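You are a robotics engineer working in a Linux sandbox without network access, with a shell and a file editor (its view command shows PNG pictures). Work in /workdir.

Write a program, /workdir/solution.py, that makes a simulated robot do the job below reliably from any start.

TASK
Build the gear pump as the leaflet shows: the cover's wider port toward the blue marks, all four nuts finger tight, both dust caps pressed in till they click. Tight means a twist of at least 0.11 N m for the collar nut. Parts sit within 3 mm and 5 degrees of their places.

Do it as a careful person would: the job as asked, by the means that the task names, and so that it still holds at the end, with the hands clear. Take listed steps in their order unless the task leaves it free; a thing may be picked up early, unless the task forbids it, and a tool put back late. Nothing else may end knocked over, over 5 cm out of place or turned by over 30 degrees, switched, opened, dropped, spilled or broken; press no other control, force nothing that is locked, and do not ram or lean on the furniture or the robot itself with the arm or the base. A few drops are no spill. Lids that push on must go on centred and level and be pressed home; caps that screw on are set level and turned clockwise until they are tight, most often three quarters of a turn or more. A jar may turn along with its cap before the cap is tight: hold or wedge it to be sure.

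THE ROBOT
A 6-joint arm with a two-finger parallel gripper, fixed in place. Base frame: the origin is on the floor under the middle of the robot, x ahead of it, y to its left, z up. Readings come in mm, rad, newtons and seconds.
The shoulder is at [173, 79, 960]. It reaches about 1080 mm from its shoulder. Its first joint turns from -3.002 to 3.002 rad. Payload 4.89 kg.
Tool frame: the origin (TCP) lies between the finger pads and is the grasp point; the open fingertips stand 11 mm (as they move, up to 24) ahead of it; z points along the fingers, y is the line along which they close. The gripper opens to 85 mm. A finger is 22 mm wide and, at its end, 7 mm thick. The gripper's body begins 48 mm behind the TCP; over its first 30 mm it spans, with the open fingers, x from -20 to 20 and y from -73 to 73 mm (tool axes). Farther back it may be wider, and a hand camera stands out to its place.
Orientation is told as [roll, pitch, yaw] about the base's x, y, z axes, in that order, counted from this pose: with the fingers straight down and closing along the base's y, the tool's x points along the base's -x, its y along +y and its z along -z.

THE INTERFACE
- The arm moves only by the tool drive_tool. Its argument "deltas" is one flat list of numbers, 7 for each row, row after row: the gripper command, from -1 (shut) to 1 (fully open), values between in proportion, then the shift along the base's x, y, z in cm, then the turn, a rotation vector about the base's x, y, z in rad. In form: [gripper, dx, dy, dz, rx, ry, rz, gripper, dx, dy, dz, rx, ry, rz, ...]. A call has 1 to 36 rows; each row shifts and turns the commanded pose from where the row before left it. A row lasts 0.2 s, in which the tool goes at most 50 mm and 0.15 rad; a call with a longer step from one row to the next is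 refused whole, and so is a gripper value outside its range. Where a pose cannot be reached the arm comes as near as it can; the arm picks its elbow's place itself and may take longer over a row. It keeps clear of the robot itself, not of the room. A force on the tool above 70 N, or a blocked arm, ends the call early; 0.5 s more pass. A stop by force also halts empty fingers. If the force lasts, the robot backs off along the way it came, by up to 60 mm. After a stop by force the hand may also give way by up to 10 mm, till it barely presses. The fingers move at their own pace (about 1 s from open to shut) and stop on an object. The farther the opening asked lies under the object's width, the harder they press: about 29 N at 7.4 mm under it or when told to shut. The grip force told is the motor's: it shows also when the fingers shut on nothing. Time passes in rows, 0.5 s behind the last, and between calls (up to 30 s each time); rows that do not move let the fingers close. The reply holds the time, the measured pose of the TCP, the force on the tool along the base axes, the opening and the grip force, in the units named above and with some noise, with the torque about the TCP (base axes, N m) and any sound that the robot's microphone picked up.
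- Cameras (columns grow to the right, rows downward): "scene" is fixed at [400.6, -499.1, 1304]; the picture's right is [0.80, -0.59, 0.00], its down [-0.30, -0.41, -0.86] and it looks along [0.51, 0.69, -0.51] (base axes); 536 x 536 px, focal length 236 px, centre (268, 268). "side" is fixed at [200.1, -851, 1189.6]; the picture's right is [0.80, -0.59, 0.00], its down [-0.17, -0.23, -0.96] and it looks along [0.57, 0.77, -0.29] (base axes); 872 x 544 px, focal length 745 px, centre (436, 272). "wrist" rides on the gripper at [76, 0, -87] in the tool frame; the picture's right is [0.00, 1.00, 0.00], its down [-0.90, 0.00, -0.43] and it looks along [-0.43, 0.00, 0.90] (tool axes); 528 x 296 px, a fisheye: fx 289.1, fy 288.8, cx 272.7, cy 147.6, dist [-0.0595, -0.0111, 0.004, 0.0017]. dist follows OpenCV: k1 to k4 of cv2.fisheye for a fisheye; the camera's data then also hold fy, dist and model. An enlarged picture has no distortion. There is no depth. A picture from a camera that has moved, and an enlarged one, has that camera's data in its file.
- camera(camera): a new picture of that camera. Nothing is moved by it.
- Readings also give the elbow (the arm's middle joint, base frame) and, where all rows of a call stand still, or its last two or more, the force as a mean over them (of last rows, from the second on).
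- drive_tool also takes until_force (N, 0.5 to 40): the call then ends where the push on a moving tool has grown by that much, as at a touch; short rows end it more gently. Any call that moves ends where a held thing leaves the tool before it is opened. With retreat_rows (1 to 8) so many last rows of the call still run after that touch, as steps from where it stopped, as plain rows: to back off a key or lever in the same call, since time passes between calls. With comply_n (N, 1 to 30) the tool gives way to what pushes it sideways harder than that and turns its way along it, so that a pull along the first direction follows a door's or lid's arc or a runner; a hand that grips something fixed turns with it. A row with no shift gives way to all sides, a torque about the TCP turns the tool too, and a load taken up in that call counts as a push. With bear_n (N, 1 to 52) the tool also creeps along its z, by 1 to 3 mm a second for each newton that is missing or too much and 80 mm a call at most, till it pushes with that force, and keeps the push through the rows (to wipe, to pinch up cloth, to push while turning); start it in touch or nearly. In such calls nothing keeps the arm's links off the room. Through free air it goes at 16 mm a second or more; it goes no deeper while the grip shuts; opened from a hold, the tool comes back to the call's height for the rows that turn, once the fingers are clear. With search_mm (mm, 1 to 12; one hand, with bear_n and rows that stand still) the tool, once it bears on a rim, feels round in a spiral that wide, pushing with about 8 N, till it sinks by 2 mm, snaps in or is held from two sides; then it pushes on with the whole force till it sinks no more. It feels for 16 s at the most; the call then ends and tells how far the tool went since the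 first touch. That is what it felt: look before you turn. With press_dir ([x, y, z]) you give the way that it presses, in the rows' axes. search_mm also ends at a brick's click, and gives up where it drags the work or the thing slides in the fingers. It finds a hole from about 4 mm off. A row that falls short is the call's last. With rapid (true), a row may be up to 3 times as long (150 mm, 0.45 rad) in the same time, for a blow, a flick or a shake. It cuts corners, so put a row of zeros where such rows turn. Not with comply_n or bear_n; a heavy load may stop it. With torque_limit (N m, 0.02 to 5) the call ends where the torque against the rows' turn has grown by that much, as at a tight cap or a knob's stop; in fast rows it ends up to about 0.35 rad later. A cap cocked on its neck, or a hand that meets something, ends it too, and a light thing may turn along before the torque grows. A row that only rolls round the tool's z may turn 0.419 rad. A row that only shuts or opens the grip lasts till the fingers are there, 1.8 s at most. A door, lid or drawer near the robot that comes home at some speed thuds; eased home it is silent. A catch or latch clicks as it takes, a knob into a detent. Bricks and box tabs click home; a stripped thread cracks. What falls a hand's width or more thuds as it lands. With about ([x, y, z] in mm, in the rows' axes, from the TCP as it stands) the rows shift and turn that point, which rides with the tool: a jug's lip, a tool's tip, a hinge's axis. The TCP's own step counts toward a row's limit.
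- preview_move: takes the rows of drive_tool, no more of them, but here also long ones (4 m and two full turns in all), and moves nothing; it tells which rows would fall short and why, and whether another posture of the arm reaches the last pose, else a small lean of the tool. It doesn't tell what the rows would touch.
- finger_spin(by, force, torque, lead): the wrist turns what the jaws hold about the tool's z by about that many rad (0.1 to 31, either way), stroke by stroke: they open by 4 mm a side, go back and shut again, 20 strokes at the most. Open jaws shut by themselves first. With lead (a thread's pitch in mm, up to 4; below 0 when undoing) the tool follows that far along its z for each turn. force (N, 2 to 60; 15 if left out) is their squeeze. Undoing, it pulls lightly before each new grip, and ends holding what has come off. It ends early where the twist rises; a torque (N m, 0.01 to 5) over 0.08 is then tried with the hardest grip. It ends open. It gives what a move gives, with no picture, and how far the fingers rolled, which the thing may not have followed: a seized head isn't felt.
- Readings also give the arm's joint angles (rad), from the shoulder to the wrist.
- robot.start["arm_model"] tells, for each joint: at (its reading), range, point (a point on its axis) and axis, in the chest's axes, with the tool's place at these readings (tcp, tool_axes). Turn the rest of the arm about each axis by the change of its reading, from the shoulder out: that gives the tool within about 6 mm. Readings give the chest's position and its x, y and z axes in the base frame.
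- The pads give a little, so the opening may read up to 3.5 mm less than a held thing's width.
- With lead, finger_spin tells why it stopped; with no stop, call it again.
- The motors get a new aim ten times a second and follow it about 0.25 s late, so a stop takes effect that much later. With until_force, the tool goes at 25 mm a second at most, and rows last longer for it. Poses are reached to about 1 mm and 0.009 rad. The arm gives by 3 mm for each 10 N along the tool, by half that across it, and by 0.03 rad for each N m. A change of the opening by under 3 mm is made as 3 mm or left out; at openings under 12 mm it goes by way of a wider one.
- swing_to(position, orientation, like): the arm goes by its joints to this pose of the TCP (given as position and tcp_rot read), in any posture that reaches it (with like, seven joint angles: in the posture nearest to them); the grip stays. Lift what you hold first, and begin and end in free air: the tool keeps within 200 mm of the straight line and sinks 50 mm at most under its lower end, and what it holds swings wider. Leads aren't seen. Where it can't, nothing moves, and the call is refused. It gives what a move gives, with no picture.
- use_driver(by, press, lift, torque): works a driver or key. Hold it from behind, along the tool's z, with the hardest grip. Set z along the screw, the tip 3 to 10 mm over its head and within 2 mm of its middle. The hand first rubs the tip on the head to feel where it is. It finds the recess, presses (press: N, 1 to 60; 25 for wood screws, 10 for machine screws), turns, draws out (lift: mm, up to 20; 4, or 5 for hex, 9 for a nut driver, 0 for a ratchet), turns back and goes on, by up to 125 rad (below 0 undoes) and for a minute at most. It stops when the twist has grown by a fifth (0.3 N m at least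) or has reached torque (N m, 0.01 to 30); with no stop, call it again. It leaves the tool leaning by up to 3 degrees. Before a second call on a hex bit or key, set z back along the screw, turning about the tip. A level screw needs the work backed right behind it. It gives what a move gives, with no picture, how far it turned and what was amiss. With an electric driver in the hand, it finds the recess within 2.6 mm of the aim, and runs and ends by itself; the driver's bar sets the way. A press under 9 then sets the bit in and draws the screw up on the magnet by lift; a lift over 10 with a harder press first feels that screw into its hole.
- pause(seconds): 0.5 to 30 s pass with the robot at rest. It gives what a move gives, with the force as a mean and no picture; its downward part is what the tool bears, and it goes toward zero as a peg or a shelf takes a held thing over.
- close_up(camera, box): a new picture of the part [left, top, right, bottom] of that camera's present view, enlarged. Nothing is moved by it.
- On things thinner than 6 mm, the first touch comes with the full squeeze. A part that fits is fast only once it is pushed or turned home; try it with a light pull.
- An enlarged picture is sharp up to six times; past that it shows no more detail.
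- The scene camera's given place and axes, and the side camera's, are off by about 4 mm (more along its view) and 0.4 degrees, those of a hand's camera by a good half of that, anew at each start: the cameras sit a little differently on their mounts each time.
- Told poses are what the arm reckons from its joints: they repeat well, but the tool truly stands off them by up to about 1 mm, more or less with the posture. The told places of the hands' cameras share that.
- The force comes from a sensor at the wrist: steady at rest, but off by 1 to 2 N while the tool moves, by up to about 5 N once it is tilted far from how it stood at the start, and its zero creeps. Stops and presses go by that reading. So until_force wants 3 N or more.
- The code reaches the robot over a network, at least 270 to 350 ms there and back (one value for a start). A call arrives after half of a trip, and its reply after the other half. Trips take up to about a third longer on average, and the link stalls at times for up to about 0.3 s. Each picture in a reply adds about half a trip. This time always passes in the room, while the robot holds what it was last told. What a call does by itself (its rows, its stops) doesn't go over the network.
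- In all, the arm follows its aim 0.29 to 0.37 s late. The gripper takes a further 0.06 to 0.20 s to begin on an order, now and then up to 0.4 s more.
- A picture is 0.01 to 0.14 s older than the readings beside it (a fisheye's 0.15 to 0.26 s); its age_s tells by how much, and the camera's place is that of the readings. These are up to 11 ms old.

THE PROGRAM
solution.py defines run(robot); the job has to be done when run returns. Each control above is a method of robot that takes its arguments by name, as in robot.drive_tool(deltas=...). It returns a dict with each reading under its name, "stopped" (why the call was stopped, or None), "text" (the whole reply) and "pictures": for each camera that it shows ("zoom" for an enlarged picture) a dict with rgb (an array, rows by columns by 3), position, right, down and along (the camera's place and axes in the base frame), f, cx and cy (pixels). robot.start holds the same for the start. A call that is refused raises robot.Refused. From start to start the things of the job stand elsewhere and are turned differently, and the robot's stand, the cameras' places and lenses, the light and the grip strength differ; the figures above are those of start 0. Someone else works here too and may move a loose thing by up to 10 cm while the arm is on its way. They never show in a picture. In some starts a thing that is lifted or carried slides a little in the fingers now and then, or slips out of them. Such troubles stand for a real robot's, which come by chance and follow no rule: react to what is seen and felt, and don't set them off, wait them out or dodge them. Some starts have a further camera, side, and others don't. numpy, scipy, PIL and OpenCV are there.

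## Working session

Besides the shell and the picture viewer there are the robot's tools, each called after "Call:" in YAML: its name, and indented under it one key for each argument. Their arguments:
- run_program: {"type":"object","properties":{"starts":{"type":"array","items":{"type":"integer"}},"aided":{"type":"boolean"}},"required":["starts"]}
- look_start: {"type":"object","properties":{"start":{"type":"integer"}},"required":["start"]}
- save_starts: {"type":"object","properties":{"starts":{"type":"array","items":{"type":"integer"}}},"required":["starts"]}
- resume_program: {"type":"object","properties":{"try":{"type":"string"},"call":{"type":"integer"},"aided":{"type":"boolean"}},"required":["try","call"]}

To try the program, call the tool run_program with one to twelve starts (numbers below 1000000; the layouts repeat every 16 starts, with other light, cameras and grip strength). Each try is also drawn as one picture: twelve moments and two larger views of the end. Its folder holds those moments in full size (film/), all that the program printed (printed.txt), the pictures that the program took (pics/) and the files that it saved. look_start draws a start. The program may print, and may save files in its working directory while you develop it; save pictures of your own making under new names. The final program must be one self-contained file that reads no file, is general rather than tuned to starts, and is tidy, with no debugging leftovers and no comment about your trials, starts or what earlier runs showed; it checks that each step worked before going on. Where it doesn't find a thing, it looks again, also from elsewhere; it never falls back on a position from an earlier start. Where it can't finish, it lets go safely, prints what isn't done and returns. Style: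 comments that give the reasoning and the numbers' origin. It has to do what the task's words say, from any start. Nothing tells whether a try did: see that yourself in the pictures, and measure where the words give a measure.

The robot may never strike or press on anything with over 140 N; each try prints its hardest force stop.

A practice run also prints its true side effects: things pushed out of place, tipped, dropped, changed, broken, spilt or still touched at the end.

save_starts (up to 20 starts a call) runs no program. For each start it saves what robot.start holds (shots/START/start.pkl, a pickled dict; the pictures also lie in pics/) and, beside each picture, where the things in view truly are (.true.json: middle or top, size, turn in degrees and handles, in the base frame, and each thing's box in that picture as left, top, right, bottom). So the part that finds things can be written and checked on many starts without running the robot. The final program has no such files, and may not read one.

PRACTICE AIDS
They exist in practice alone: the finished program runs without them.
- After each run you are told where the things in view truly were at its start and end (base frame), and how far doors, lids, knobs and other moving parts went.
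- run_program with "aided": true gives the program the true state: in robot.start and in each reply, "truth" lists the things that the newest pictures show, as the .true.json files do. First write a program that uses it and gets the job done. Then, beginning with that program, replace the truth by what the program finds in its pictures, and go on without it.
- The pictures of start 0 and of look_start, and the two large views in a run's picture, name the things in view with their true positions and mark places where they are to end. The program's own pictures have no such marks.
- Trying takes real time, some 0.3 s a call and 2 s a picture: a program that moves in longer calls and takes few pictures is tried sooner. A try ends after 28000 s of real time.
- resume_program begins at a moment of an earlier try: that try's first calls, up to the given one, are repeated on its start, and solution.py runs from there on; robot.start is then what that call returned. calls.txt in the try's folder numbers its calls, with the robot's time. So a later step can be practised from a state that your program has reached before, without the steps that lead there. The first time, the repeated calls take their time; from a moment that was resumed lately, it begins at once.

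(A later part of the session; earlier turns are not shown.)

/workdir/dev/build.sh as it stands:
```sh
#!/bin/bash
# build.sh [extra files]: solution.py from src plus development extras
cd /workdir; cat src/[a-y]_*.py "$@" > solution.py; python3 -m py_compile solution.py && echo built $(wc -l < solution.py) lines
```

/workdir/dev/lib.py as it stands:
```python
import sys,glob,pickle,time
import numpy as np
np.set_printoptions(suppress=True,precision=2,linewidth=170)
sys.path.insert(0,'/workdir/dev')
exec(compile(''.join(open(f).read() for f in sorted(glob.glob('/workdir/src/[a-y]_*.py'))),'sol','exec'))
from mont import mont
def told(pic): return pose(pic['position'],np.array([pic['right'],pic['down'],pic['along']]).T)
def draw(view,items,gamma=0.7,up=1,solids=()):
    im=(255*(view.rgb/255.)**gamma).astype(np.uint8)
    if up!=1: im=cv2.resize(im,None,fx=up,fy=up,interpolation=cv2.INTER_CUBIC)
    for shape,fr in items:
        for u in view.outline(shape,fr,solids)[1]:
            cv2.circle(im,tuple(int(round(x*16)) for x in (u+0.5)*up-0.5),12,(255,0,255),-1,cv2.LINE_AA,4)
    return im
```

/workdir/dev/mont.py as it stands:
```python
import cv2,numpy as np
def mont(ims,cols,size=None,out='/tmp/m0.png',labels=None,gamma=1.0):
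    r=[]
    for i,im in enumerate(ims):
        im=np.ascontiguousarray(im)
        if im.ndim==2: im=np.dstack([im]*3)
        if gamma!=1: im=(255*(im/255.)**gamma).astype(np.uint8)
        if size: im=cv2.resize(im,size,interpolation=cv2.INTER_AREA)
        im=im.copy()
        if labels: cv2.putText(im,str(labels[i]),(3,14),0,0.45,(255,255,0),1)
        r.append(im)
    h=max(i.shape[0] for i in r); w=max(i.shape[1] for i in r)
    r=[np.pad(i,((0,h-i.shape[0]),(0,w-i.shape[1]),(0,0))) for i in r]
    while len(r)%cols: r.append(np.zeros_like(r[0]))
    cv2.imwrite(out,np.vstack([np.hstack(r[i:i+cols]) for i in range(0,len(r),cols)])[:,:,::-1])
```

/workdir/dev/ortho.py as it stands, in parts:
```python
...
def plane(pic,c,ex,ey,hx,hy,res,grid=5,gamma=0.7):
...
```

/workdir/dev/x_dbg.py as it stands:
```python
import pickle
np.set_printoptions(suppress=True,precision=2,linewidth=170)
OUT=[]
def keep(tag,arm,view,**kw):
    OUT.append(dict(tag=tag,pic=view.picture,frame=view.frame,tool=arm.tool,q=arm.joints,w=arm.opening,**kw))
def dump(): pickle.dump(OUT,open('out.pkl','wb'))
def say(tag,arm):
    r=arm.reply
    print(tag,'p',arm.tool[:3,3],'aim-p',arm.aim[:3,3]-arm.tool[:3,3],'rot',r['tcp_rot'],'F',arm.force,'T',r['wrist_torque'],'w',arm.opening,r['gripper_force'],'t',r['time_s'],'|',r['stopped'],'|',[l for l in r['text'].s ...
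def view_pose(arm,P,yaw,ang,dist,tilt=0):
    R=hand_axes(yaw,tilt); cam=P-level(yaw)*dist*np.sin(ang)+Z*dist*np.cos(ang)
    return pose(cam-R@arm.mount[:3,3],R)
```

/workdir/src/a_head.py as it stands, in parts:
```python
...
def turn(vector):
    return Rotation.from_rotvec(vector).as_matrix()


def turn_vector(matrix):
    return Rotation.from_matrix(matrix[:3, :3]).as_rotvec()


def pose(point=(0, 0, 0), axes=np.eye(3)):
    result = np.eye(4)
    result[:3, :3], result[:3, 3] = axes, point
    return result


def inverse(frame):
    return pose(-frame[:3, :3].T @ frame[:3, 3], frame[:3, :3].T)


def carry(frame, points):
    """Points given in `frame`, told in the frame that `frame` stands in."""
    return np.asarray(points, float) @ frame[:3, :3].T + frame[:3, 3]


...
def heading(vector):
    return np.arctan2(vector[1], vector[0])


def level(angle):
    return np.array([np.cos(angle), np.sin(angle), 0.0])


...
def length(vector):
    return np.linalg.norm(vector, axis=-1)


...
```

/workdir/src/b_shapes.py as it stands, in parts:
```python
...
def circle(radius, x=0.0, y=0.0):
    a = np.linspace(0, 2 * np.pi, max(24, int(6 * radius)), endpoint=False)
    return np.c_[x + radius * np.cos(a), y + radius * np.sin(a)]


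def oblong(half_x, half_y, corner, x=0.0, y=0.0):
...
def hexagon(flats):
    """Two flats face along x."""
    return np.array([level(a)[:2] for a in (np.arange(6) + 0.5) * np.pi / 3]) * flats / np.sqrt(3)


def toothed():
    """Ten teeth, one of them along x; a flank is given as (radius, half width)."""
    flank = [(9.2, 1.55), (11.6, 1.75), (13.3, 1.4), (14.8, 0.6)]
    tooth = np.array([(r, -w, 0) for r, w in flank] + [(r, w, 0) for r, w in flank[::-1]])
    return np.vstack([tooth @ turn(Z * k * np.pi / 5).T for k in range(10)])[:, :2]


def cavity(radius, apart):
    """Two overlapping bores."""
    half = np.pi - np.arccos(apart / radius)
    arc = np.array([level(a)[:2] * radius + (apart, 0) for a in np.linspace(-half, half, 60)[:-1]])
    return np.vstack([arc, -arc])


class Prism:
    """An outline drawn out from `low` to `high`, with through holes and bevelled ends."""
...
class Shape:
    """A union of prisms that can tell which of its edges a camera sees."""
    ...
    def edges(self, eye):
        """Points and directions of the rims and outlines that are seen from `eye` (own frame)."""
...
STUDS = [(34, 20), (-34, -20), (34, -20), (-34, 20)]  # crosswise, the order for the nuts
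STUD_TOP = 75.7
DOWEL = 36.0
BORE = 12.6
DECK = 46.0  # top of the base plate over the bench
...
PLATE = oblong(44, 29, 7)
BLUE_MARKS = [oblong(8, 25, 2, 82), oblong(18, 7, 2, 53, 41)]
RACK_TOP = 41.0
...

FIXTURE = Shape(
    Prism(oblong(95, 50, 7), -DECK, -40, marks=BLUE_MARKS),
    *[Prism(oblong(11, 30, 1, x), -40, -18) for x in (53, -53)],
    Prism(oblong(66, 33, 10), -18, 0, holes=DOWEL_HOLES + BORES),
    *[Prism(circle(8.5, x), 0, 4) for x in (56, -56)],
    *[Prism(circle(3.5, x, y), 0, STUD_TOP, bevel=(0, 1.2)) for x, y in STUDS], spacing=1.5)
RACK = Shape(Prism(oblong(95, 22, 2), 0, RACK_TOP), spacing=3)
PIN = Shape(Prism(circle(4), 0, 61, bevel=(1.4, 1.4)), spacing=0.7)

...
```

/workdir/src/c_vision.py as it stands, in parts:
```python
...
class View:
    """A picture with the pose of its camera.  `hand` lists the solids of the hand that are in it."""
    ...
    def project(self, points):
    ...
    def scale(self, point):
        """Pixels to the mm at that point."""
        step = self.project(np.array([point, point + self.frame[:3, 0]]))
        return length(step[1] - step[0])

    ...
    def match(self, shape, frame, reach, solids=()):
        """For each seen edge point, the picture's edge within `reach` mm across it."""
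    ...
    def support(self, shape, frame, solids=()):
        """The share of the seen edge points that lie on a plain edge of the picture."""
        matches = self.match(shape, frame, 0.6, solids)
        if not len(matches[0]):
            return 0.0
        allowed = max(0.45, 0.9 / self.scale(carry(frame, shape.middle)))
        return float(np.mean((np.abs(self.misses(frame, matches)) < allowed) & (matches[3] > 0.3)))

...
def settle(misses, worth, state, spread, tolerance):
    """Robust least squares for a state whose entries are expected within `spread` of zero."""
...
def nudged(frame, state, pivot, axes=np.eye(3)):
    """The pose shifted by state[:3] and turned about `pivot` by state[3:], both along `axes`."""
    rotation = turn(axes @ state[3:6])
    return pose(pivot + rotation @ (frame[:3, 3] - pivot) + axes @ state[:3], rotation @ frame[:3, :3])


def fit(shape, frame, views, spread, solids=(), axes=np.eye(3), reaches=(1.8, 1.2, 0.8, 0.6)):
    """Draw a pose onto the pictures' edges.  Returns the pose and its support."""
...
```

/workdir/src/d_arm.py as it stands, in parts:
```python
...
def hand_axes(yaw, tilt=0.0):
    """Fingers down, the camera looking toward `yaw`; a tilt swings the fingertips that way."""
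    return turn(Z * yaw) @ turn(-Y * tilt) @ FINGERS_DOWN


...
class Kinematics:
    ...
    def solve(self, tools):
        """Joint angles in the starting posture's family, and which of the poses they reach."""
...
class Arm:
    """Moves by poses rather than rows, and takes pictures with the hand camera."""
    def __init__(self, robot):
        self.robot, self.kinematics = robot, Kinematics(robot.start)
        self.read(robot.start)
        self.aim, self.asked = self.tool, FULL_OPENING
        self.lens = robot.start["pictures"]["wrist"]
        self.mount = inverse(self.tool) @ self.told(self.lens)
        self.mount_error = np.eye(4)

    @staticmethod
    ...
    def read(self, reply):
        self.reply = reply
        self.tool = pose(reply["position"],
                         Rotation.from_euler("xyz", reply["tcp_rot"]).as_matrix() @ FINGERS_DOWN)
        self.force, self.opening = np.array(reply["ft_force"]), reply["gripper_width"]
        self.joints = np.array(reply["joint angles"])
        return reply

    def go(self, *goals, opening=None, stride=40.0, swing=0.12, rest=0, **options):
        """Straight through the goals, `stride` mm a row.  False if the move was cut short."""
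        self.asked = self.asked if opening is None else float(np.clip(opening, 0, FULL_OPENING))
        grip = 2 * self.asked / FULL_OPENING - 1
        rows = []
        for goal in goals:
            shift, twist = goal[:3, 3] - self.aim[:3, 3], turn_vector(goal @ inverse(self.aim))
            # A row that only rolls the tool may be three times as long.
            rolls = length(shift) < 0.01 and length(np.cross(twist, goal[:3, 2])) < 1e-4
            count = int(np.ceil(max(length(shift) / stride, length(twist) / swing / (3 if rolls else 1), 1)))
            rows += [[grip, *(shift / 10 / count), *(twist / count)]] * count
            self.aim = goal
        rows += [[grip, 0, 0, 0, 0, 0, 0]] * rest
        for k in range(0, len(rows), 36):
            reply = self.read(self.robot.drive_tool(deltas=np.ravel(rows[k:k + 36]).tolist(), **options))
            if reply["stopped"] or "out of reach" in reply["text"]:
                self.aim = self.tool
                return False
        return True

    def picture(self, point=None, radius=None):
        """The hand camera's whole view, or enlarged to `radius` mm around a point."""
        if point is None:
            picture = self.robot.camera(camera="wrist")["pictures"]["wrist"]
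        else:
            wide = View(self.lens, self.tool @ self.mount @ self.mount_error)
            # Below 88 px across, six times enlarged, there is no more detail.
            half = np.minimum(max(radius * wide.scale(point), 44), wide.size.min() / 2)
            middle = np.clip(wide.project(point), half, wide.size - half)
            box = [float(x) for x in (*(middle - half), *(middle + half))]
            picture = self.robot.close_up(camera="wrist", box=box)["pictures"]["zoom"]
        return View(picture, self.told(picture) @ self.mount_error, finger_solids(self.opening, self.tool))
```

```bash
cd /workdir; cat $(ls -d runs/* | tail -1)/printed.txt | cut -c1-330 | head -20
```

```text
settle [ 0.  -0.2  0.2] cam move [ 0.  -0.1  0.1] cam-tcp [ 0.6 -0.2 -0.2] fk [-0.13  0.07 -0.39] ik 0.002142680535868857
settle [-0.1  0.  -0.1] cam move [0. 0. 0.] cam-tcp [ 0.72 -0.24 -0.2 ] fk [ 0.37 -0.67  0.07] ik 0.005305631975438985
settle [ 0.1 -0.1  0.1] cam move [0. 0. 0.] cam-tcp [ 0.85 -0.45  0.  ] fk [ 0.36 -0.7   0.6 ] ik 0.002301227925775279
settle [0.  0.1 0. ] cam move [0. 0. 0.] cam-tcp [ 0.82 -0.37  0.02] fk [ 0.69 -0.12  0.76] ik 0.003842182310868525
settle [0.  0.1 0.2] cam move [0. 0. 0.] cam-tcp [0.67 0.05 0.23] fk [0.12 0.82 0.29] ik 0.00810338019767709
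settle [ 0.  -0.2  0. ] cam move [ 0.  -0.1  0.1] cam-tcp [ 0.51 -0.57 -0.08] fk [-0.02  0.48  0.03] ik 0.009930640423303716
settle [0.  0.1 0. ] cam move [0. 0. 0.] cam-tcp [ 0.78 -0.71 -0.26] fk [ 0.15 -0.97  0.67] ik 0.015275718991265341
settle [0. 0. 0.] cam move [0. 0. 0.] cam-tcp [ 0.84  0.04 -0.13] fk [0.13 0.28 1.  ] ik 0.013258282741439809
settle [0.  0.1 0.2] cam move [0.  0.1 0. ] cam-tcp [ 0.51 -0.47 -0.31] fk [ 0.58 -0.02  0.69] ik 0.013122270822563786
settle [ 0.   0.1 -0.1] cam move [ 0.   0.  -0.1] cam-tcp [ 0.67 -0.15 -0.05] fk [ 0.17  0.42 -0.17] ik 0.01007585921985088
settle [0.  0.1 0. ] cam move [0.  0.1 0. ] cam-tcp [ 0.65  0.02 -0.6 ] fk [-0.69  0.01 -0.69] ik 0.008766400868670976
85 p [626.9 -82.  799.9] aim-p [3.1 2.  0.1] rot [-0.002, -0.004, 0.004] F [-0.3 -0.2  0.3] T [0.01, -0.06, -0.01] w 85.2 0.1 t 72.9 | None | ['mean force: [-0.39, -0.31, 0.33]']
70 p [626.9 -81.9 799.9] aim-p [3.1 1.9 0.1] rot [-0.002, -0.004, 0.004] F [-0.1 -0.1  0.2] T [0.0, -0.04, -0.01] w 70.5 0.1 t 75.8 | None | ['mean force: [-0.39, -0.31, 0.31]']
58 p [626.9 -82.  799.9] aim-p [3.1 2.  0.1] rot [-0.002, -0.004, 0.004] F [-0.5 -0.2  0.3] T [0.01, -0.09, -0.01] w 58.4 0.0 t 78.7 | None | ['mean force: [-0.4, -0.28, 0.31]']
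45 p [626.9 -81.9 799.9] aim-p [3.1 1.9 0.1] rot [-0.002, -0.004, 0.004] F [-0.3  0.1  0.4] T [-0.02, -0.06, -0.02] w 45.2 0.0 t 81.6 | None | ['mean force: [-0.42, -0.27, 0.28]']
30 p [626.9 -82.  799.9] aim-p [3.1 2.  0.1] rot [-0.002, -0.004, 0.004] F [-0.4 -0.2  0.4] T [0.03, -0.08, -0.01] w 30.4 0.1 t 84.5 | None | ['mean force: [-0.39, -0.3, 0.31]']
13 p [626.9 -81.9 799.9] aim-p [3.1 1.9 0.1] rot [-0.002, -0.004, 0.004] F [-0.4 -0.3  0.3] T [0.04, -0.09, 0.0] w 13.3 0.1 t 87.5 | None | ['mean force: [-0.43, -0.35, 0.37]']
0 p [626.9 -81.9 799.9] aim-p [3.1 1.9 0.1] rot [-0.002, -0.004, 0.004] F [-0.4 -0.4  0.5] T [0.06, -0.09, -0.01] w 0.0 23.2 t 90.6 | None | ['mean force: [-0.39, -0.39, 0.42]']
touch p [627.3 -82.2 764. ] aim-p [0. 0. 0.] rot [-0.002, -0.002, 0.004] F [-0.1  0.   1.2] T [0.04, -0.01, -0.03] w 0.0 23.3 t 94.7 | stopped in row 1: the force on the tool changed by as much as was asked; the commanded pose now lies on the row's line, as far along as the tool got | ["stopped in row 1: the force on the tool ch
pause p [627.4 -82.2 764. ] aim-p [-0.1  0.   0. ] rot [-0.002, -0.004, 0.004] F [-0.2 -0.3  0.5] T [0.05, -0.05, -0.02] w 0.0 23.2 t 96.0 | None | ['mean force: [-0.12, -0.26, 0.65]']
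```

```bash
cd /workdir; cat > dev/t2.py <<'EOF'
from lib import *
from scipy.optimize import least_squares
o=pickle.load(open('runs/007_start17/out.pkl','rb'))
E=[e for e in o if e['tag']=='fix2']
def fixture(d):
    return Shape(
    Prism(oblong(d[0],d[1], 7), -d[2], -d[3], marks=[oblong(d[4],d[5], 2, d[6]), oblong(d[7], d[8], 2, d[9], d[10])]),
    *[Prism(oblong(d[11], d[12], 1, x), -d[3], -d[13]) for x in (d[14], -d[14])],
    Prism(oblong(d[15], d[16], d[17]), -d[13], 0, holes=[circle(d[18],x) for x in (d[19],-d[19])] + [circle(d[20],x) for x in (d[21],-d[21])]),
    *[Prism(circle(d[22], x), 0, 1.5) for x in (d[23], -d[23])],
    *[Prism(circle(d[24], x*d[25], y*d[26]), 0, d[27], bevel=(0, d[28])) for x, y in ((1,1),(-1,1),(1,-1),(-1,-1))], spacing=1.5)
names='yx yy deck ytop m1x m1y m1c m2x m2y m2cx m2cy bx by pbot bc px py pr dr dx br bxx wr wx sr sx sy st sb'.split()
d=np.array([95,50,46,40,8,25,82,18,7,53,41,11,30,18,53,66,33,10,4.3,36,6.3,12.6,8.5,56,3.5,34,20,75.7,1.2])
F0=pose([729.8,-0.2,786],turn(Z*np.pi/2))
from scipy.spatial import cKDTree
for mode in ('told','tcp'):
    nominal=pose([76,0,-87],turn([-0.349,-0.349,1.542]))
    base=[told(e['pic']) if mode=='told' else e['tool']@nominal for e in E]
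    vs=[View(e['pic'],b) for e,b in zip(E,base)]
    x=np.zeros(12); S=fixture(d)
    def setup(x):
        for v,b in zip(vs,base): v.frame=b@pose(x[6:9],turn(x[9:]))
        return nudged(F0,x,F0[:3,3])
    for reach in (4,3,2,1.2,.8,.6,.6):
        F=setup(x); ms=[v.match(S,F,reach) for v in vs]
        def misses(x):
            F=setup(x); return np.concatenate([v.misses(F,m) for v,m in zip(vs,ms)])
        x=settle(misses,np.concatenate([m[3] for m in ms]),x,np.array([5,5,5,.003,.003,.02,3,3,3,.01,.01,.01]),.8*reach)
    F=setup(x); print(mode,F[:3,3],x[3:6]*57.3,'mount',x[6:9],x[9:]*57.3)
    for v in vs:
        G,s=fit(S,F,[v],[3,3,3,0,0,.02]); print('   ',G[:3,3]-F[:3,3],round(turn_vector(G@inverse(F))[2]*57.3,2),round(s,2))
    if mode=='told': pickle.dump((x,F),open('/tmp/m17.pkl','wb')); keepv=[View(e['pic'],v.frame) for e,v in zip(E,vs)]; FF=F
# dimensions: each view keeps its own pose
Fs=[fit(S,FF,keepv[i:i+1],[1,1,1,0.003,0.003,.02])[0] for i in range(len(keepv))]
for it in range(3):
    S=fixture(d); J=[];r=[];w=[]
    Sk=[fixture(d+0.2*np.eye(len(d))[k]) for k in range(len(d))]
    for v,F in zip(keepv,Fs):
        m=v.match(S,F,1.5 if it==0 else .8); px=v.project(carry(F,m[0])); sc=v.scale(carry(F,m[0]).mean(0))
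        eye=carry(inverse(F),v.eye); j=[]
        for s2 in Sk:
            P2,T2=s2.edges(eye); dist,i=cKDTree(P2).query(m[0]); dl=P2[i]-m[0]; dl-=T2[i]*(dl*T2[i]).sum(1)[:,None]
            dl[length(dl)>0.45]=0
            j.append(((v.project(carry(F,m[0]+dl))-px)*m[2]).sum(1)/sc/0.2)
        J.append(np.array(j).T); r.append(v.misses(F,m)); w.append(m[3])
    J=np.vstack(J); r=np.concatenate(r); w=np.concatenate(w); st=np.zeros(len(d))
    for k in range(8):
        ww=w/(1+((r+J@st)/(0.8 if it==0 else .4))**2)**2; st=-np.linalg.solve(J.T*ww@J+np.eye(len(d)),J.T*ww@r)
    d=d+st; S=fixture(d)
    Fs=[fit(S,F,[v],[1,1,1,0.003,0.003,.02],reaches=(.8,.6))[0] for v,F in zip(keepv,Fs)]
print(dict(zip(names,np.round(d,2).tolist())))
print([round(v.support(S,F),2) for v,F in zip(keepv,Fs)])
EOF
time python3 dev/t2.py
cat > dev/e2.py <<'EOF'
def run(robot):
    arm=Arm(robot)
    def raw(row,n):
        a=arm.tool; arm.read(robot.drive_tool(deltas=row*n+[1,0,0,0,0,0,0])); print(row,n,arm.tool[:3,3]-a[:3,3],turn_vector(arm.tool@inverse(a))*1000)
    raw([1,0.004,0.014,0.026,0.0004,0.0014,0.0026],35)
    raw([1,0.04,0.14,0.26,0.004,-0.004,0.014],35)
    arm.aim=arm.tool
    for k in range(3):
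        arm.go(pose([700,-50,1000],hand_axes(0))); print('a',arm.aim[:3,3]-arm.tool[:3,3],turn_vector(arm.aim@inverse(arm.tool))*1000)
        arm.go(pose([600,50,1000],hand_axes(1.2,0.45))); print('b',arm.aim[:3,3]-arm.tool[:3,3],turn_vector(arm.aim@inverse(arm.tool))*1000)
        arm.go(pose([650,-150,1000],hand_axes(-1.2,-0.35))); print('c',arm.aim[:3,3]-arm.tool[:3,3],turn_vector(arm.aim@inverse(arm.tool))*1000)
    for k in range(6):
        arm.go(pose([700,-50+20*k,1000],hand_axes(0))); print('d',arm.aim[:3,3]-arm.tool[:3,3],turn_vector(arm.aim@inverse(arm.tool))*1000)
        arm.read(robot.pause(seconds=0.5))
    for k in range(6):
        arm.go(pose([700,-50+20*k,1000],hand_axes(0)),rest=2); print('e',arm.aim[:3,3]-arm.tool[:3,3],turn_vector(arm.aim@inverse(arm.tool))*1000)
EOF
dev/build.sh dev/x_dbg.py dev/e2.py
```

```text
told [730.59  -0.62 786.68] [ 0.1  -0.14  0.  ] mount [ 0.57  1.16 -0.02] [-0.29  0.1  -0.09]
    [-0.07  0.19  0.19] 0.02 0.67
    [-0.12 -0.05  0.68] 0.02 0.68
    [ 0.02 -0.14  0.63] 0.0 0.65
    [ 0.26 -0.04 -0.23] 0.01 0.53
    [ 0.25  0.48 -0.67] 0.01 0.61
    [ 0.18 -0.43 -0.68] -0.0 0.6
    [-0.02 -0.35  0.82] 0.0 0.61
    [0.17 0.23 0.92] -0.02 0.6
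    [-0.03 -0.13  1.12] -0.03 0.63
    [-0.24 -0.    0.4 ] -0.08 0.75
    [ 0.24  0.11 -0.69] -0.04 0.68
tcp [730.01  -0.19 786.76] [ 0.02 -0.13  0.1 ] mount [0.65 1.82 0.48] [-0.13  0.07 -0.17]
    [0.1  0.05 0.07] 0.04 0.69
    [-0.08 -0.04  0.32] 0.03 0.68
    [ 0.13 -0.02  0.63] 0.03 0.67
    [ 0.32  0.03 -0.37] -0.04 0.54
    [ 0.22  0.47 -1.41] -0.02 0.61
    [ 0.01 -0.51 -1.07] -0.11 0.59
    [0.14 0.09 0.55] -0.01 0.62
    [ 0.04 -0.15  0.46] 0.07 0.59
    [-0.27  0.36  0.76] -0.05 0.61
    [-0.04  0.1   0.13] -0.07 0.75
    [ 0.14 -0.03 -0.58] 0.01 0.68
{'yx': 94.88, 'yy': 50.05, 'deck': 45.79, 'ytop': 38.65, 'm1x': 7.99, 'm1y': 24.96, 'm1c': 81.91, 'm2x': 18.0, 'm2y': 6.97, 'm2cx': 51.93, 'm2cy': 41.28, 'bx': 10.48, 'by': 29.64, 'pbot': 19.41, 'bc': 52.6, 'px': 65.54, 'py': 32.56, 'pr': 9.49, 'dr': 3.93, 'dx': 35.8, 'br': 6.11, 'bxx': 12.72, 'wr': 8.75, 'wx': 55.74, 'sr': 3.71, 'sx': 33.89, 'sy': 19.95, 'st': 75.77, 'sb': 1.31}
[0.85, 0.88, 0.88, 0.74, 0.71, 0.73, 0.91, 0.92, 0.91, 0.94, 0.84]
built 586 lines
real	0m26.082s
user	0m25.807s
sys	0m0.668s
```

Call:
run_program:
  starts: [17]

```text
start 17: the program ran to its end; ended at 77 s after 29 calls; force stops 0; side effects: none; picture: runs/008_start17/film.png
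truly, at the start (base frame, mm): dowel pin middle [827.0, -279.0, 775.0], turned -90.0 degrees; dowel pin middle [827.0, -321.0, 775.0], turned -90.0 degrees; drive gear middle [694.0, -270.0, 779.0], turned -158.0 degrees; idler gear middle [828.0, -231.0, 795.0], turned -90.0 degrees; thick gear housing middle [568.0, 76.0, 750.0], turned 4.0 degrees; centre plate middle [618.0, 273.0, 745.0], turned 60.0 degrees; narrow gear middle [544.0, 160.0, 745.0], turned -61.0 degrees; narrow gear middle [710.0, -406.0, 745.0], turned 46.0 degrees; thin gear housing middle [554.0, -124.0, 745.0], turned -113.0 degrees; pump cover middle [839.0, 307.0, 752.0], turned 133.0 degrees; collar nut middle [540.0, -342.0, 748.0], turned -165.0 degrees; collar nut middle [769.0, 127.0, 748.0], turned 159.0 degrees; collar nut middle [650.0, -365.0, 748.0], turned 85.0 degrees; collar nut middle [605.0, -290.0, 748.0], turned 121.0 degrees; inlet dust cap middle [539.0, -210.0, 751.0], turned -172.0 degrees; outlet dust cap middle [796.0, -91.0, 749.0], turned -68.0 degrees
truly, at the end (base frame, mm): dowel pin middle [827.0, -279.0, 775.0], turned -90.0 degrees; dowel pin middle [827.0, -321.0, 775.0], turned -90.0 degrees; drive gear middle [694.0, -270.0, 779.0], turned -158.0 degrees; idler gear middle [828.0, -231.0, 795.0], turned -90.0 degrees; thick gear housing middle [568.0, 76.0, 750.0], turned 4.0 degrees; centre plate middle [618.0, 273.0, 745.0], turned 60.0 degrees; narrow gear middle [544.0, 160.0, 745.0], turned -61.0 degrees; narrow gear middle [710.0, -406.0, 745.0], turned 46.0 degrees; thin gear housing middle [554.0, -124.0, 745.0], turned -113.0 degrees; pump cover middle [839.0, 307.0, 752.0], turned 133.0 degrees; collar nut middle [540.0, -342.0, 748.0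], turned -165.0 degrees; collar nut middle [769.0, 127.0, 748.0], turned 159.0 degrees; collar nut middle [650.0, -365.0, 748.0], turned 85.0 degrees; collar nut middle [605.0, -290.0, 748.0], turned 121.0 degrees; inlet dust cap middle [539.0, -210.0, 751.0], turned -172.0 degrees; outlet dust cap middle [796.0, -91.0, 749.0], turned -68.0 degrees
[1, 0.004, 0.014, 0.026, 0.0004, 0.0014, 0.0026] 35 [ 0.2  3.2 10.5] [15.03 44.73 88.61]
[1, 0.04, 0.14, 0.26, 0.004, -0.004, 0.014] 35 [13.8 49.  91.1] [ 132.31 -139.15  486.89]
a [ 0.  -0.3 -0.7] [-4.   -3.01 -2.99]
b [ 0.1 -0.7 -0.8] [ 2.15 -2.76 -2.87]
c [-0.3 -0.6 -0.5] [ 0.38  7.22 -7.61]
a [-0.1 -1.  -0.5] [-10.99  -2.06 -10.99]
b [-0.6 -0.8 -0.6] [-4.14 -5.16 -7.05]
c [-0.4 -1.3 -0.3] [-6.92  9.39 -3.87]
a [ 0.1 -1.7 -0.3] [-9.02  3.96 -9.02]
b [ 0.1 -2.  -0.4] [ -5.35  -2.77 -11.18]
c [-0.1 -2.1 -0.6] [-9.6  13.36 -7.14]
d [ 0.7 -2.1 -0.5] [ -8.99  -2.06 -13.99]
d [ 0.3 -1.9 -0.4] [ -8.99  -2.05 -11.99]
d [ 0.6 -2.3 -0.4] [ -8.99  -2.05 -11.99]
d [ 0.9 -2.1 -0.6] [ -8.99  -2.05 -11.99]
d [ 0.7 -2.1 -0.4] [ -8.99  -2.05 -11.99]
d [ 0.7 -2.5 -0.4] [ -8.99  -2.05 -11.99]
e [ 0.9 -2.4 -0.5] [-10.99  -2.07 -11.99]
e [ 1.  -2.2 -0.7] [ -8.99  -2.05 -11.99]
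e [ 0.3 -2.5 -0.6] [ -8.99  -2.05 -11.99]
e [ 0.3 -2.2 -0.6] [ -8.99  -2.05 -11.99]
e [ 0.6 -2.5 -0.5] [ -8.99  -2.05 -11.99]
e [ 0.4 -2.1 -0.6] [ -8.99  -2.05 -11.99]
```

```bash
cd /workdir; cat > dev/dims.py <<'EOF'
from lib import *
from scipy.spatial import cKDTree
def dim_jac(make,d,v,F,m,Sk):
    px=v.project(carry(F,m[0])); sc=v.scale(carry(F,m[0]).mean(0)); eye=carry(inverse(F),v.eye); j=[]
    for s2 in Sk:
        P2,T2=s2.edges(eye); dist,i=cKDTree(P2).query(m[0]); dl=P2[i]-m[0]; dl-=T2[i]*(dl*T2[i]).sum(1)[:,None]
        dl[length(dl)>0.45]=0
        j.append(((v.project(carry(F,m[0]+dl))-px)*m[2]).sum(1)/sc/0.2)
    return np.array(j).T
def fit_dims(make,d,views,F,spread,mount=True,its=(1.5,1,.7,.6),prior=1.0,axes=np.eye(3)):
    base=[v.frame for v in views]; x=np.zeros(12); d=np.array(d,float); d0=d.copy()
    sp=np.r_[spread,[3,3,3,.01,.01,.01] if mount else np.zeros(6)]; free=np.flatnonzero(sp)
    def setup(x):
        for v,b in zip(views,base): v.frame=b@pose(x[6:9],turn(x[9:]))
        return nudged(F,x,F[:3,3],axes)
    for reach in its:
        S=make(d); Sk=[make(d+0.2*np.eye(len(d))[k]) for k in range(len(d))]
        G=setup(x); ms=[v.match(S,G,reach) for v in views]
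        Jd=np.vstack([dim_jac(make,d,v,G,m,Sk) for v,m in zip(views,ms)])
        def misses(x):
            G=setup(x); return np.concatenate([v.misses(G,m) for v,m in zip(views,ms)])
        r=misses(x); Jx=np.array([(misses(x+0.01*sp*(np.arange(12)==k))-r)/0.01 for k in free]).T
        J=np.c_[Jx,Jd*prior]; w=np.concatenate([m[3] for m in ms]); st=np.zeros(J.shape[1]); cur=np.r_[x[free]/sp[free],(d-d0)/prior]
        for k in range(8):
            ww=w/(1+((r+J@st)/(0.7*reach))**2)**2; st=-np.linalg.solve(J.T*ww@J+np.eye(len(st)),J.T*ww@r+cur)
        x[free]+=st[:len(free)]*sp[free]; d=d+st[len(free):]*prior
    return d,setup(x),x
EOF
cat > dev/t3.py <<'EOF'
from dims import *
o=pickle.load(open('runs/007_start17/out.pkl','rb'))
E=[e for e in o if e['tag']=='fix2']
src=open('dev/t2.py').read(); exec(src[src.index('def fixture'):src.index('d=np.array')])
d=np.array([95,50,46,38.5,8,25,82,18,7,52,41.3,10.5,30,19.5,53,66,33,10,4,36,6.2,12.7,8.75,56,3.7,34,20,76,1.3])
x,F=pickle.load(open('/tmp/m17.pkl','rb'))
for mode in ('told','tcp'):
    nominal=pose([76,0,-87],turn([-0.349,-0.349,1.542]))
    vs=[View(e['pic'],(told(e['pic']) if mode=='told' else e['tool']@nominal)@pose(x[6:9],turn(x[9:]))) for e in E]
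    d2,G,x2=fit_dims(fixture,d,vs,F,[5,5,5,.003,.003,.02])
    print(dict(zip(names,np.round(d2,2).tolist()))); print(G[:3,3],turn_vector(G@turn(-Z*np.pi/2).T.T if 0 else G[:3,:3]@turn(-Z*np.pi/2))*57.3,x2[6:9]+x[6:9],(x2[9:]+x[9:])*57.3)
    S=fixture(d2)
    for v in vs:
        H,s=fit(S,G,[v],[3,3,3,0,0,.02]); print('   ',H[:3,3]-G[:3,3],round(turn_vector(H@inverse(G))[2]*57.3,2),round(s,2))
    if mode=='told': pickle.dump(inverse(told(E[0]['pic']))@vs[0].frame,open('/tmp/M17.pkl','wb'))
EOF
time python3 dev/t3.py
```

```text
{'yx': 95.15, 'yy': 50.24, 'deck': 45.28, 'ytop': 38.08, 'm1x': 8.03, 'm1y': 25.07, 'm1c': 82.12, 'm2x': 18.05, 'm2y': 7.0, 'm2cx': 52.05, 'm2cy': 41.42, 'bx': 10.59, 'by': 29.75, 'pbot': 19.25, 'bc': 52.75, 'px': 65.91, 'py': 32.7, 'pr': 9.88, 'dr': 3.99, 'dx': 36.04, 'br': 6.16, 'bxx': 12.78, 'wr': 8.82, 'wx': 56.05, 'sr': 3.72, 'sx': 34.06, 'sy': 20.03, 'st': 76.11, 'sb': 1.25}
[730.62  -0.6  785.9 ] [ 0.02 -0.03  0.  ] [ 0.57  0.71 -0.59] [-0.36  0.1  -0.11]
    [-0.08  0.18 -0.14] 0.03 0.85
    [-0.11 -0.09  0.05] 0.02 0.89
    [0.04 0.02 0.22] 0.01 0.9
    [ 0.16 -0.06 -0.11] 0.04 0.75
    [0.09 0.02 0.03] -0.01 0.75
    [ 0.02 -0.02  0.12] 0.07 0.76
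    [-0.06 -0.29 -0.01] -0.04 0.91
    [0.14 0.16 0.08] -0.02 0.92
    [-0.04 -0.    0.03] -0.02 0.91
    [-0.09 -0.    0.05] -0.0 0.94
    [ 0.1   0.09 -0.2 ] -0.03 0.85
{'yx': 95.14, 'yy': 50.17, 'deck': 45.42, 'ytop': 38.27, 'm1x': 8.13, 'm1y': 25.03, 'm1c': 82.07, 'm2x': 18.08, 'm2y': 6.93, 'm2cx': 52.07, 'm2cy': 41.42, 'bx': 10.55, 'by': 29.6, 'pbot': 19.1, 'bc': 52.78, 'px': 65.85, 'py': 32.65, 'pr': 9.78, 'dr': 3.96, 'dx': 35.97, 'br': 6.14, 'bxx': 12.77, 'wr': 8.8, 'wx': 55.99, 'sr': 3.73, 'sx': 34.0, 'sy': 20.01, 'st': 76.15, 'sb': 1.32}
[730.11  -0.15 786.07] [-0.   -0.07  0.13] [ 0.71  1.48 -0.25] [-0.21  0.06 -0.2 ]
    [ 0.06  0.03 -0.04] 0.01 0.85
    [-0.12 -0.06  0.14] 0.03 0.88
    [0.1  0.05 0.07] 0.0 0.89
    [ 0.18 -0.03 -0.16] -0.02 0.78
    [-0.03 -0.07 -0.34] -0.01 0.72
    [-0.17 -0.16 -0.12] -0.09 0.74
    [0.18 0.07 0.08] -0.05 0.92
    [ 0.05 -0.11 -0.04] 0.06 0.91
    [-0.2   0.14  0.07] -0.06 0.89
    [0.11 0.04 0.03] -0.01 0.93
    [-0.   -0.03  0.02] 0.03 0.85
real	0m47.959s
user	0m48.613s
sys	0m0.448s
```

```bash
cd /workdir; python3 - <<'EOF'
import re
s=open('src/b_shapes.py').read()
a=s.index('FIXTURE = Shape('); b=s.index('RACK = Shape')
s=s[:a]+'''FIXTURE = Shape(
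    Prism(oblong(95.1, 50.2, 7), -45.5, -38.2, marks=BLUE_MARKS),
    *[Prism(oblong(10.6, 29.7, 1, x), -38.2, -19.2) for x in (52.8, -52.8)],
    Prism(oblong(65.9, 32.7, 10), -19.2, 0,
          holes=[circle(r, side * x) for r, x in ((4.0, DOWEL), (6.2, BORE)) for side in (1, -1)]),
    *[Prism(circle(8.8, x), 0, 1.5) for x in (56, -56)],
    *[Prism(circle(3.7, x, y), 0, STUD_TOP, bevel=(0, 1.3)) for x, y in STUDS], spacing=1.5)
'''+s[b:]
s=s.replace('STUD_TOP = 75.7','STUD_TOP = 76.1').replace('BORE = 12.6','BORE = 12.75').replace('oblong(18, 7, 2, 53, 41)','oblong(18, 7, 2, 52, 41.4)')
open('src/b_shapes.py','w').write(s)
EOF
cat > dev/t4.py <<'EOF'
from dims import *
o=pickle.load(open('runs/006_start1/out.pkl','rb'))
nominal=pose([76,0,-87],turn([-0.349,-0.349,1.542]))
tool=lambda e:pose(e['p'],e['R'])
vs=[View(e['pic'],tool(e)@nominal) for e in o[1:11]]
d,G,x=fit_dims(lambda d:FIXTURE,[0],vs,pose([730,0,786],turn(Z*np.pi/2)),[3,3,0.01,0,0,.02],its=(3,2,1.2,.7,.6))
print(G[:3,3],x[6:9],x[9:]*57.3); M=nominal@pose(x[6:9],turn(x[9:])); pickle.dump(M,open('/tmp/M1.pkl','wb'))
V={}
for e in o[11:]: V.setdefault(e['tag']['name'],[]).append(e)
def sg(b): return lambda d: Shape(Prism(circle(d[0]), 0, d[1], bevel=(1.5, 0)), Prism(toothed()*d[5]/14.8, d[1], d[2]), Prism(circle(d[0]), d[2], d[3], bevel=(0, d[4])))
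def plate(kind): 
    def mk(d):
        h=[circle(d[4],x,y) for x,y in STUDS]
        if kind!='cover': h+=[circle(d[5],x) for x in (36,-36)]+([cavity(d[6],BORE)] if kind=='h' else [circle(d[6],x) for x in (BORE,-BORE)])
        return Shape(Prism(oblong(d[0],d[1],d[2]),0,d[3],holes=h,marks=[circle(d[5],d[7]),circle(d[6],d[8]),circle(d[9],d[7]),circle(d[10],d[8])] if kind=='cover' else ()),spacing=1.5)
    return mk
cap=lambda d:Shape(Prism(circle(d[0]), 0, d[1], bevel=(d[6], 0)), Prism(circle(d[2]), d[1], d[3]),Prism(circle(d[4]), d[3], d[5], bevel=(0, d[7])))
jobs={'drive gear':(sg(35),[6,35,54.7,79,1.5,14.8],740),'idler gear':(sg(15),[6,15,34.7,59,1.5,14.8],766),
'dowel pin':(lambda d:Shape(Prism(circle(d[0]),36,d[1],bevel=(0,d[2]))),[4,61,1.4],745),
'thick gear housing':(plate('h'),[44,29,7,20,4.5,4.3,15.5],740),'thin gear housing':(plate('h'),[44,29,7,10,4.5,4.3,15.5],740),'centre plate':(plate('c'),[44,29,7,10,4.5,4.3,6.3],740),
'pump cover':(plate('cover'),[44,29,7,24,4.5,9.3,6.8,-13,14,12.5,10],740),
'narrow gear':(lambda d:Shape(Prism(toothed()*d[0]/14.8,0,d[1],holes=[circle(d[2])])),[14.8,9.8,6.25],740),
'collar nut':(lambda d:Shape(Prism(circle(d[0]),0,d[1]),Prism(hexagon(d[2]),d[1],d[3],holes=[circle(d[4])]),spacing=.7),[8.3,1.8,13,17,4],740),
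'inlet dust cap':(cap,[9,9,11.5,11,9.9,23,1.2,.7],740),'outlet dust cap':(cap,[6.5,9,9,11,7.4,23,1.2,.7],740)}
ims=[]
for n,(mk,d,z) in jobs.items():
    E=V[n]; t=E[0]['tag']; vs=[View(e['pic'],tool(e)@M) for e in E]
    F=pose([*t['centre'][:2],z],turn(Z*np.radians(t['yaw']))); sp=[2,2,0.01,0,0,.03]
    if n=='outlet dust cap':
        R=turn(Z*np.radians(t['yaw']))@turn(Y*np.radians(97)); F=pose(np.array(t['centre'])-R[:,2]*11.5,R); sp=[2,2,1,.1,.1,.1]
    if n=='dowel pin' or n=='idler gear': sp=[2,2,0.01,.02,.02,.03]
    sol=[(Shape(Prism(oblong(95,22,2),0,41)),pose([827,-246,740],turn(Z*np.pi/2)))]
    d2,G,x=fit_dims(mk,d,vs,F,sp,mount=False,its=(2,1.5,1,.7,.6))
    print(n,d2,G[:3,3],x[3:6]*57.3,[round(v.support(mk(d2),G),2) for v in vs],G[:3,2])
    if n in('drive gear','collar nut','inlet dust cap','outlet dust cap','dowel pin','narrow gear'): ims+=[draw(v,[(mk(d2),G)])[100:480,100:430] for v in vs[1:]]
mont(ims,6)
EOF
time python3 dev/t4.py
```

```text
[730.17  -0.21 786.  ] [ 0.8  -0.35 -1.83] [ 0.29 -0.18  0.01]
drive gear [ 6.02 32.67 55.21 79.12  1.48 15.03] [ 693.86 -270.09  740.  ] [0.   0.   0.11] [0.77, 0.68, 0.68] [0. 0. 1.]
idler gear [ 6.02 13.2  32.13 59.32  1.51 14.98] [ 827.39 -231.11  766.  ] [ 0.05  0.17 -0.44] [0.94, 0.9, 0.89] [ 0. -0.  1.]
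dowel pin [ 4.04 60.97  1.52] [ 827.42 -279.42  745.  ] [-0.02 -0.14 -0.03] [0.87, 0.83, 0.87] [-0.  0.  1.]
thick gear housing [43.8  28.86  6.97 19.7   4.4   4.25 15.44] [568.64  76.12 740.  ] [0.   0.   0.42] [0.99, 0.97, 0.76] [0. 0. 1.]
thin gear housing [43.77 28.89  7.13 10.21  4.38  4.23 15.42] [ 554.14 -123.58  740.  ] [ 0.    0.   -0.01] [1.0, 0.71, 0.99] [0. 0. 1.]
centre plate [43.83 28.9   7.21  9.84  4.39  4.24  6.27] [617.59 272.54 740.  ] [ 0.    0.   -0.48] [0.99, 0.76, 1.0] [0. 0. 1.]
pump cover [ 44.02  29.02   7.16  23.15   4.34   9.88   6.7  -13.37  13.88  12.7   10.16] [839.21 307.15 740.  ] [ 0.   0.  -0.1] [0.95, 0.84, 0.81] [0. 0. 1.]
narrow gear [14.95  9.49  6.41] [543.92 159.83 740.  ] [0.   0.   0.51] [0.82, 0.91, 0.73] [0. 0. 1.]
collar nut [ 8.55  1.74 12.97 16.24  4.  ] [ 540.14 -342.26  740.  ] [0. 0. 0.] [0.96, 0.88, 0.97] [0. 0. 1.]
inlet dust cap [ 9.21  9.44 11.51  9.77  9.72 22.65  1.1   0.46] [ 540.03 -210.76  740.  ] [0.   0.   0.07] [0.83, 0.89, 0.95] [0. 0. 1.]
outlet dust cap [ 6.51  8.44  8.93 10.47  7.41 23.07  1.33  0.25] [791.68 -80.19 750.18] [ 0.17 -0.89  0.15] [0.9, 0.79, 0.85] [ 0.38 -0.92 -0.12]
real	0m7.312s
user	0m7.182s
sys	0m0.236s
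```

View /tmp/m0.png

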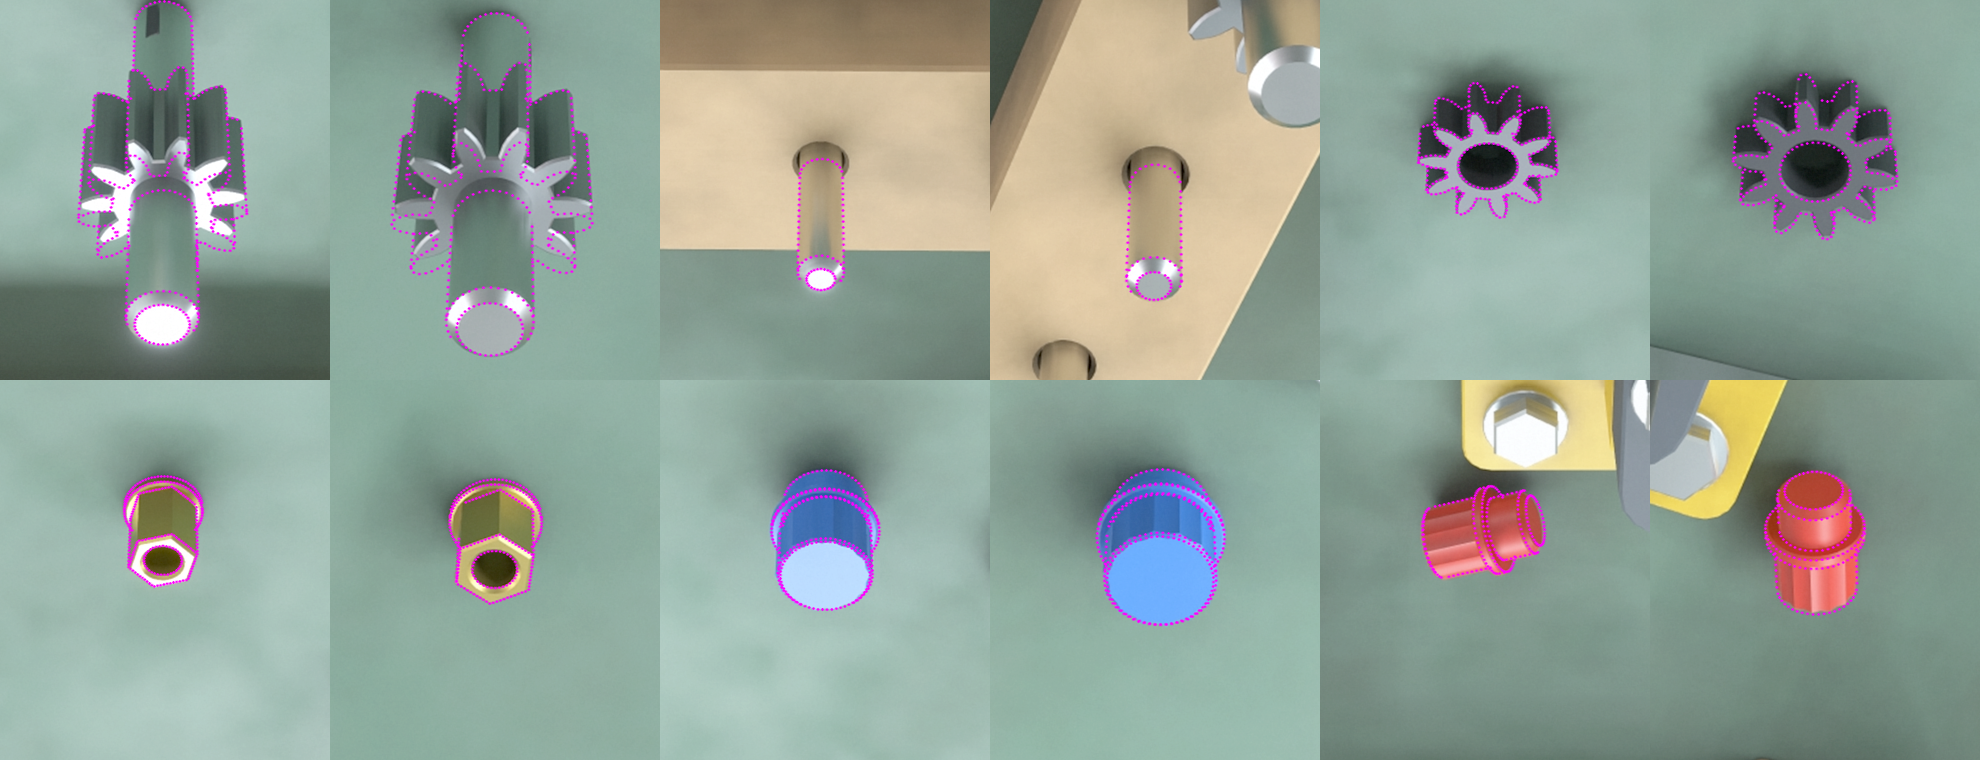

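```bash
cd /workdir; python3 - <<'EOF'
s=open('src/d_arm.py').read()
old=s[s.index("        rows = []\n        for goal in goals"):s.index("        rows += [[grip, 0, 0, 0, 0, 0, 0]] * rest")]
new='''        rows = []
        for goal in goals:
            shift, twist = goal[:3, 3] - self.aim[:3, 3], turn_vector(goal @ inverse(self.aim))
            count = int(np.ceil(max(length(shift) / stride, length(twist) / swing, 1)))
            # The robot rounds each row to 0.1 mm; rounding the running sum keeps that from adding up.
            path = np.round(np.linspace(0 * shift, shift, count + 1), 1)
            twist = np.round(twist / count, 4)
            rows += [[grip, *(step / 10), *twist] for step in np.diff(path, axis=0)]
            self.aim = pose(self.aim[:3, 3] + path[-1], turn(twist * count) @ self.aim[:3, :3])
'''
s=s.replace(old,new)
s=s.replace('''        self.mount = inverse(self.tool) @ self.told(self.lens)
        self.mount_error = np.eye(4)
''','''        self.mount = inverse(self.tool) @ self.told(self.lens)
''').replace('self.tool @ self.mount @ self.mount_error','self.tool @ self.mount').replace('self.told(picture) @ self.mount_error','self.tool @ self.mount')
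open('src/d_arm.py','w').write(s)
EOF
cat > dev/e3.py <<'EOF'
def run(robot):
    arm=Arm(robot); sc=robot.start['pictures']['scene']; V=View(sc,Arm.told(sc))
    a=heading(sc['along']); P=sc['position']+level(a)*480-Z*130
    for yaw,w in ((a-np.pi/2,30),(a,30),(a,85),(a,8)):
        arm.go(pose(P,hand_axes(yaw)),opening=w,rest=4)
        u=V.project(P+Z*70)
        d=robot.close_up(camera='scene',box=[float(x) for x in (*(u-65),*(u+65))])['pictures']['zoom']
        keep('hand',arm,View(d,Arm.told(d)))
    arm.go(pose([800,-30,1050],hand_axes(0)),opening=85)
    arm.go(pose([900,-60,1010],hand_axes(0,0.45)),rest=1)
    for box in ([215,120,305,210],[280,120,370,210],[190,190,280,280],[140,190,230,280]):
        robot.close_up(camera='wrist',box=box)
    dump()
EOF
dev/build.sh dev/x_dbg.py dev/e3.py
```

```text
built 584 lines
```

Call:
run_program:
  starts: [0]

```text
start 0: the program ran to its end; ended at 23 s after 14 calls; force stops 0; side effects: none; picture: runs/009_start0/film.png
truly, at the start (base frame, mm): dowel pin middle [876.0, -372.0, 775.0], turned -94.0 degrees; dowel pin middle [873.0, -414.0, 775.0], turned -94.0 degrees; drive gear middle [889.0, -3.0, 779.0], turned 83.0 degrees; idler gear middle [880.0, -325.0, 795.0], turned -94.0 degrees; thick gear housing middle [694.0, -1.0, 750.0], turned 99.0 degrees; centre plate middle [745.0, 218.0, 745.0], turned 45.0 degrees; narrow gear middle [921.0, -201.0, 745.0], turned -83.0 degrees; narrow gear middle [777.0, -179.0, 745.0], turned 103.0 degrees; thin gear housing middle [967.0, 206.0, 745.0], turned -83.0 degrees; pump cover middle [635.0, 135.0, 752.0], turned 100.0 degrees; collar nut middle [668.0, -295.0, 748.0], turned 62.0 degrees; collar nut middle [831.0, 99.0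, 748.0], turned -87.0 degrees; collar nut middle [936.0, -455.0, 748.0], turned 71.0 degrees; collar nut middle [851.0, -186.0, 748.0], turned 175.0 degrees; inlet dust cap middle [759.0, -82.0, 751.0], turned -82.0 degrees; outlet dust cap middle [936.0, -112.0, 749.0], turned 129.0 degrees
truly, at the end (base frame, mm): dowel pin middle [876.0, -372.0, 775.0], turned -94.0 degrees; dowel pin middle [873.0, -414.0, 775.0], turned -94.0 degrees; drive gear middle [889.0, -3.0, 779.0], turned 83.0 degrees; idler gear middle [880.0, -325.0, 795.0], turned -94.0 degrees; thick gear housing middle [694.0, -1.0, 750.0], turned 99.0 degrees; centre plate middle [745.0, 218.0, 745.0], turned 45.0 degrees; narrow gear middle [921.0, -201.0, 745.0], turned -83.0 degrees; narrow gear middle [777.0, -179.0, 745.0], turned 103.0 degrees; thin gear housing middle [967.0, 206.0, 745.0], turned -83.0 degrees; pump cover middle [635.0, 135.0, 752.0], turned 100.0 degrees; collar nut middle [668.0, -295.0, 748.0], turned 62.0 degrees; collar nut middle [831.0, 99.0, 748.0], turned -87.0 degrees; collar nut middle [936.0, -455.0, 748.0], turned 71.0 degrees; collar nut middle [851.0, -186.0, 748.0], turned 175.0 degrees; inlet dust cap middle [759.0, -82.0, 751.0], turned -82.0 degrees; outlet dust cap middle [936.0, -112.0, 749.0], turned 129.0 degrees
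```

```bash
cd /workdir; cat > /tmp/t.py <<'EOF'
from lib import *
from ortho import plane
o=pickle.load(open(sorted(glob.glob('runs/*'))[-1]+'/out.pkl','rb'))
ims=[]
for i,e in enumerate(o):
    T=e['tool']; print(e['w'])
    ex=T[:3,0] if i==0 else T[:3,1]
    ims.append(plane(e['pic'],T[:3,3]+Z*60,ex,Z,(120 if i==0 else 80),100,0.28,10,gamma=0.5))
mont(ims[:3],3)
EOF
PYTHONPATH=dev python3 /tmp/t.py
```

```text
Traceback (most recent call last):
  File "/tmp/t.py", line 1, in <module>
    from lib import *
  File "/workdir/dev/lib.py", line 5, in <module>
    exec(compile(''.join(open(f).read() for f in sorted(glob.glob('/workdir/src/[a-y]_*.py'))),'sol','exec'))
    ~~~~^^^^^^^^^^^^^^^^^^^^^^^^^^^^^^^^^^^^^^^^^^^^^^^^^^^^^^^^^^^^^^^^^^^^^^^^^^^^^^^^^^^^^^^^^^^^^^^^^^^^^
  File "sol", line 8, in <module>
    def draw(view,items,gamma=0.7,up=1,solids=()):
    ^^^^^^^^^^
ModuleNotFoundError: No module named 'cv2'
```

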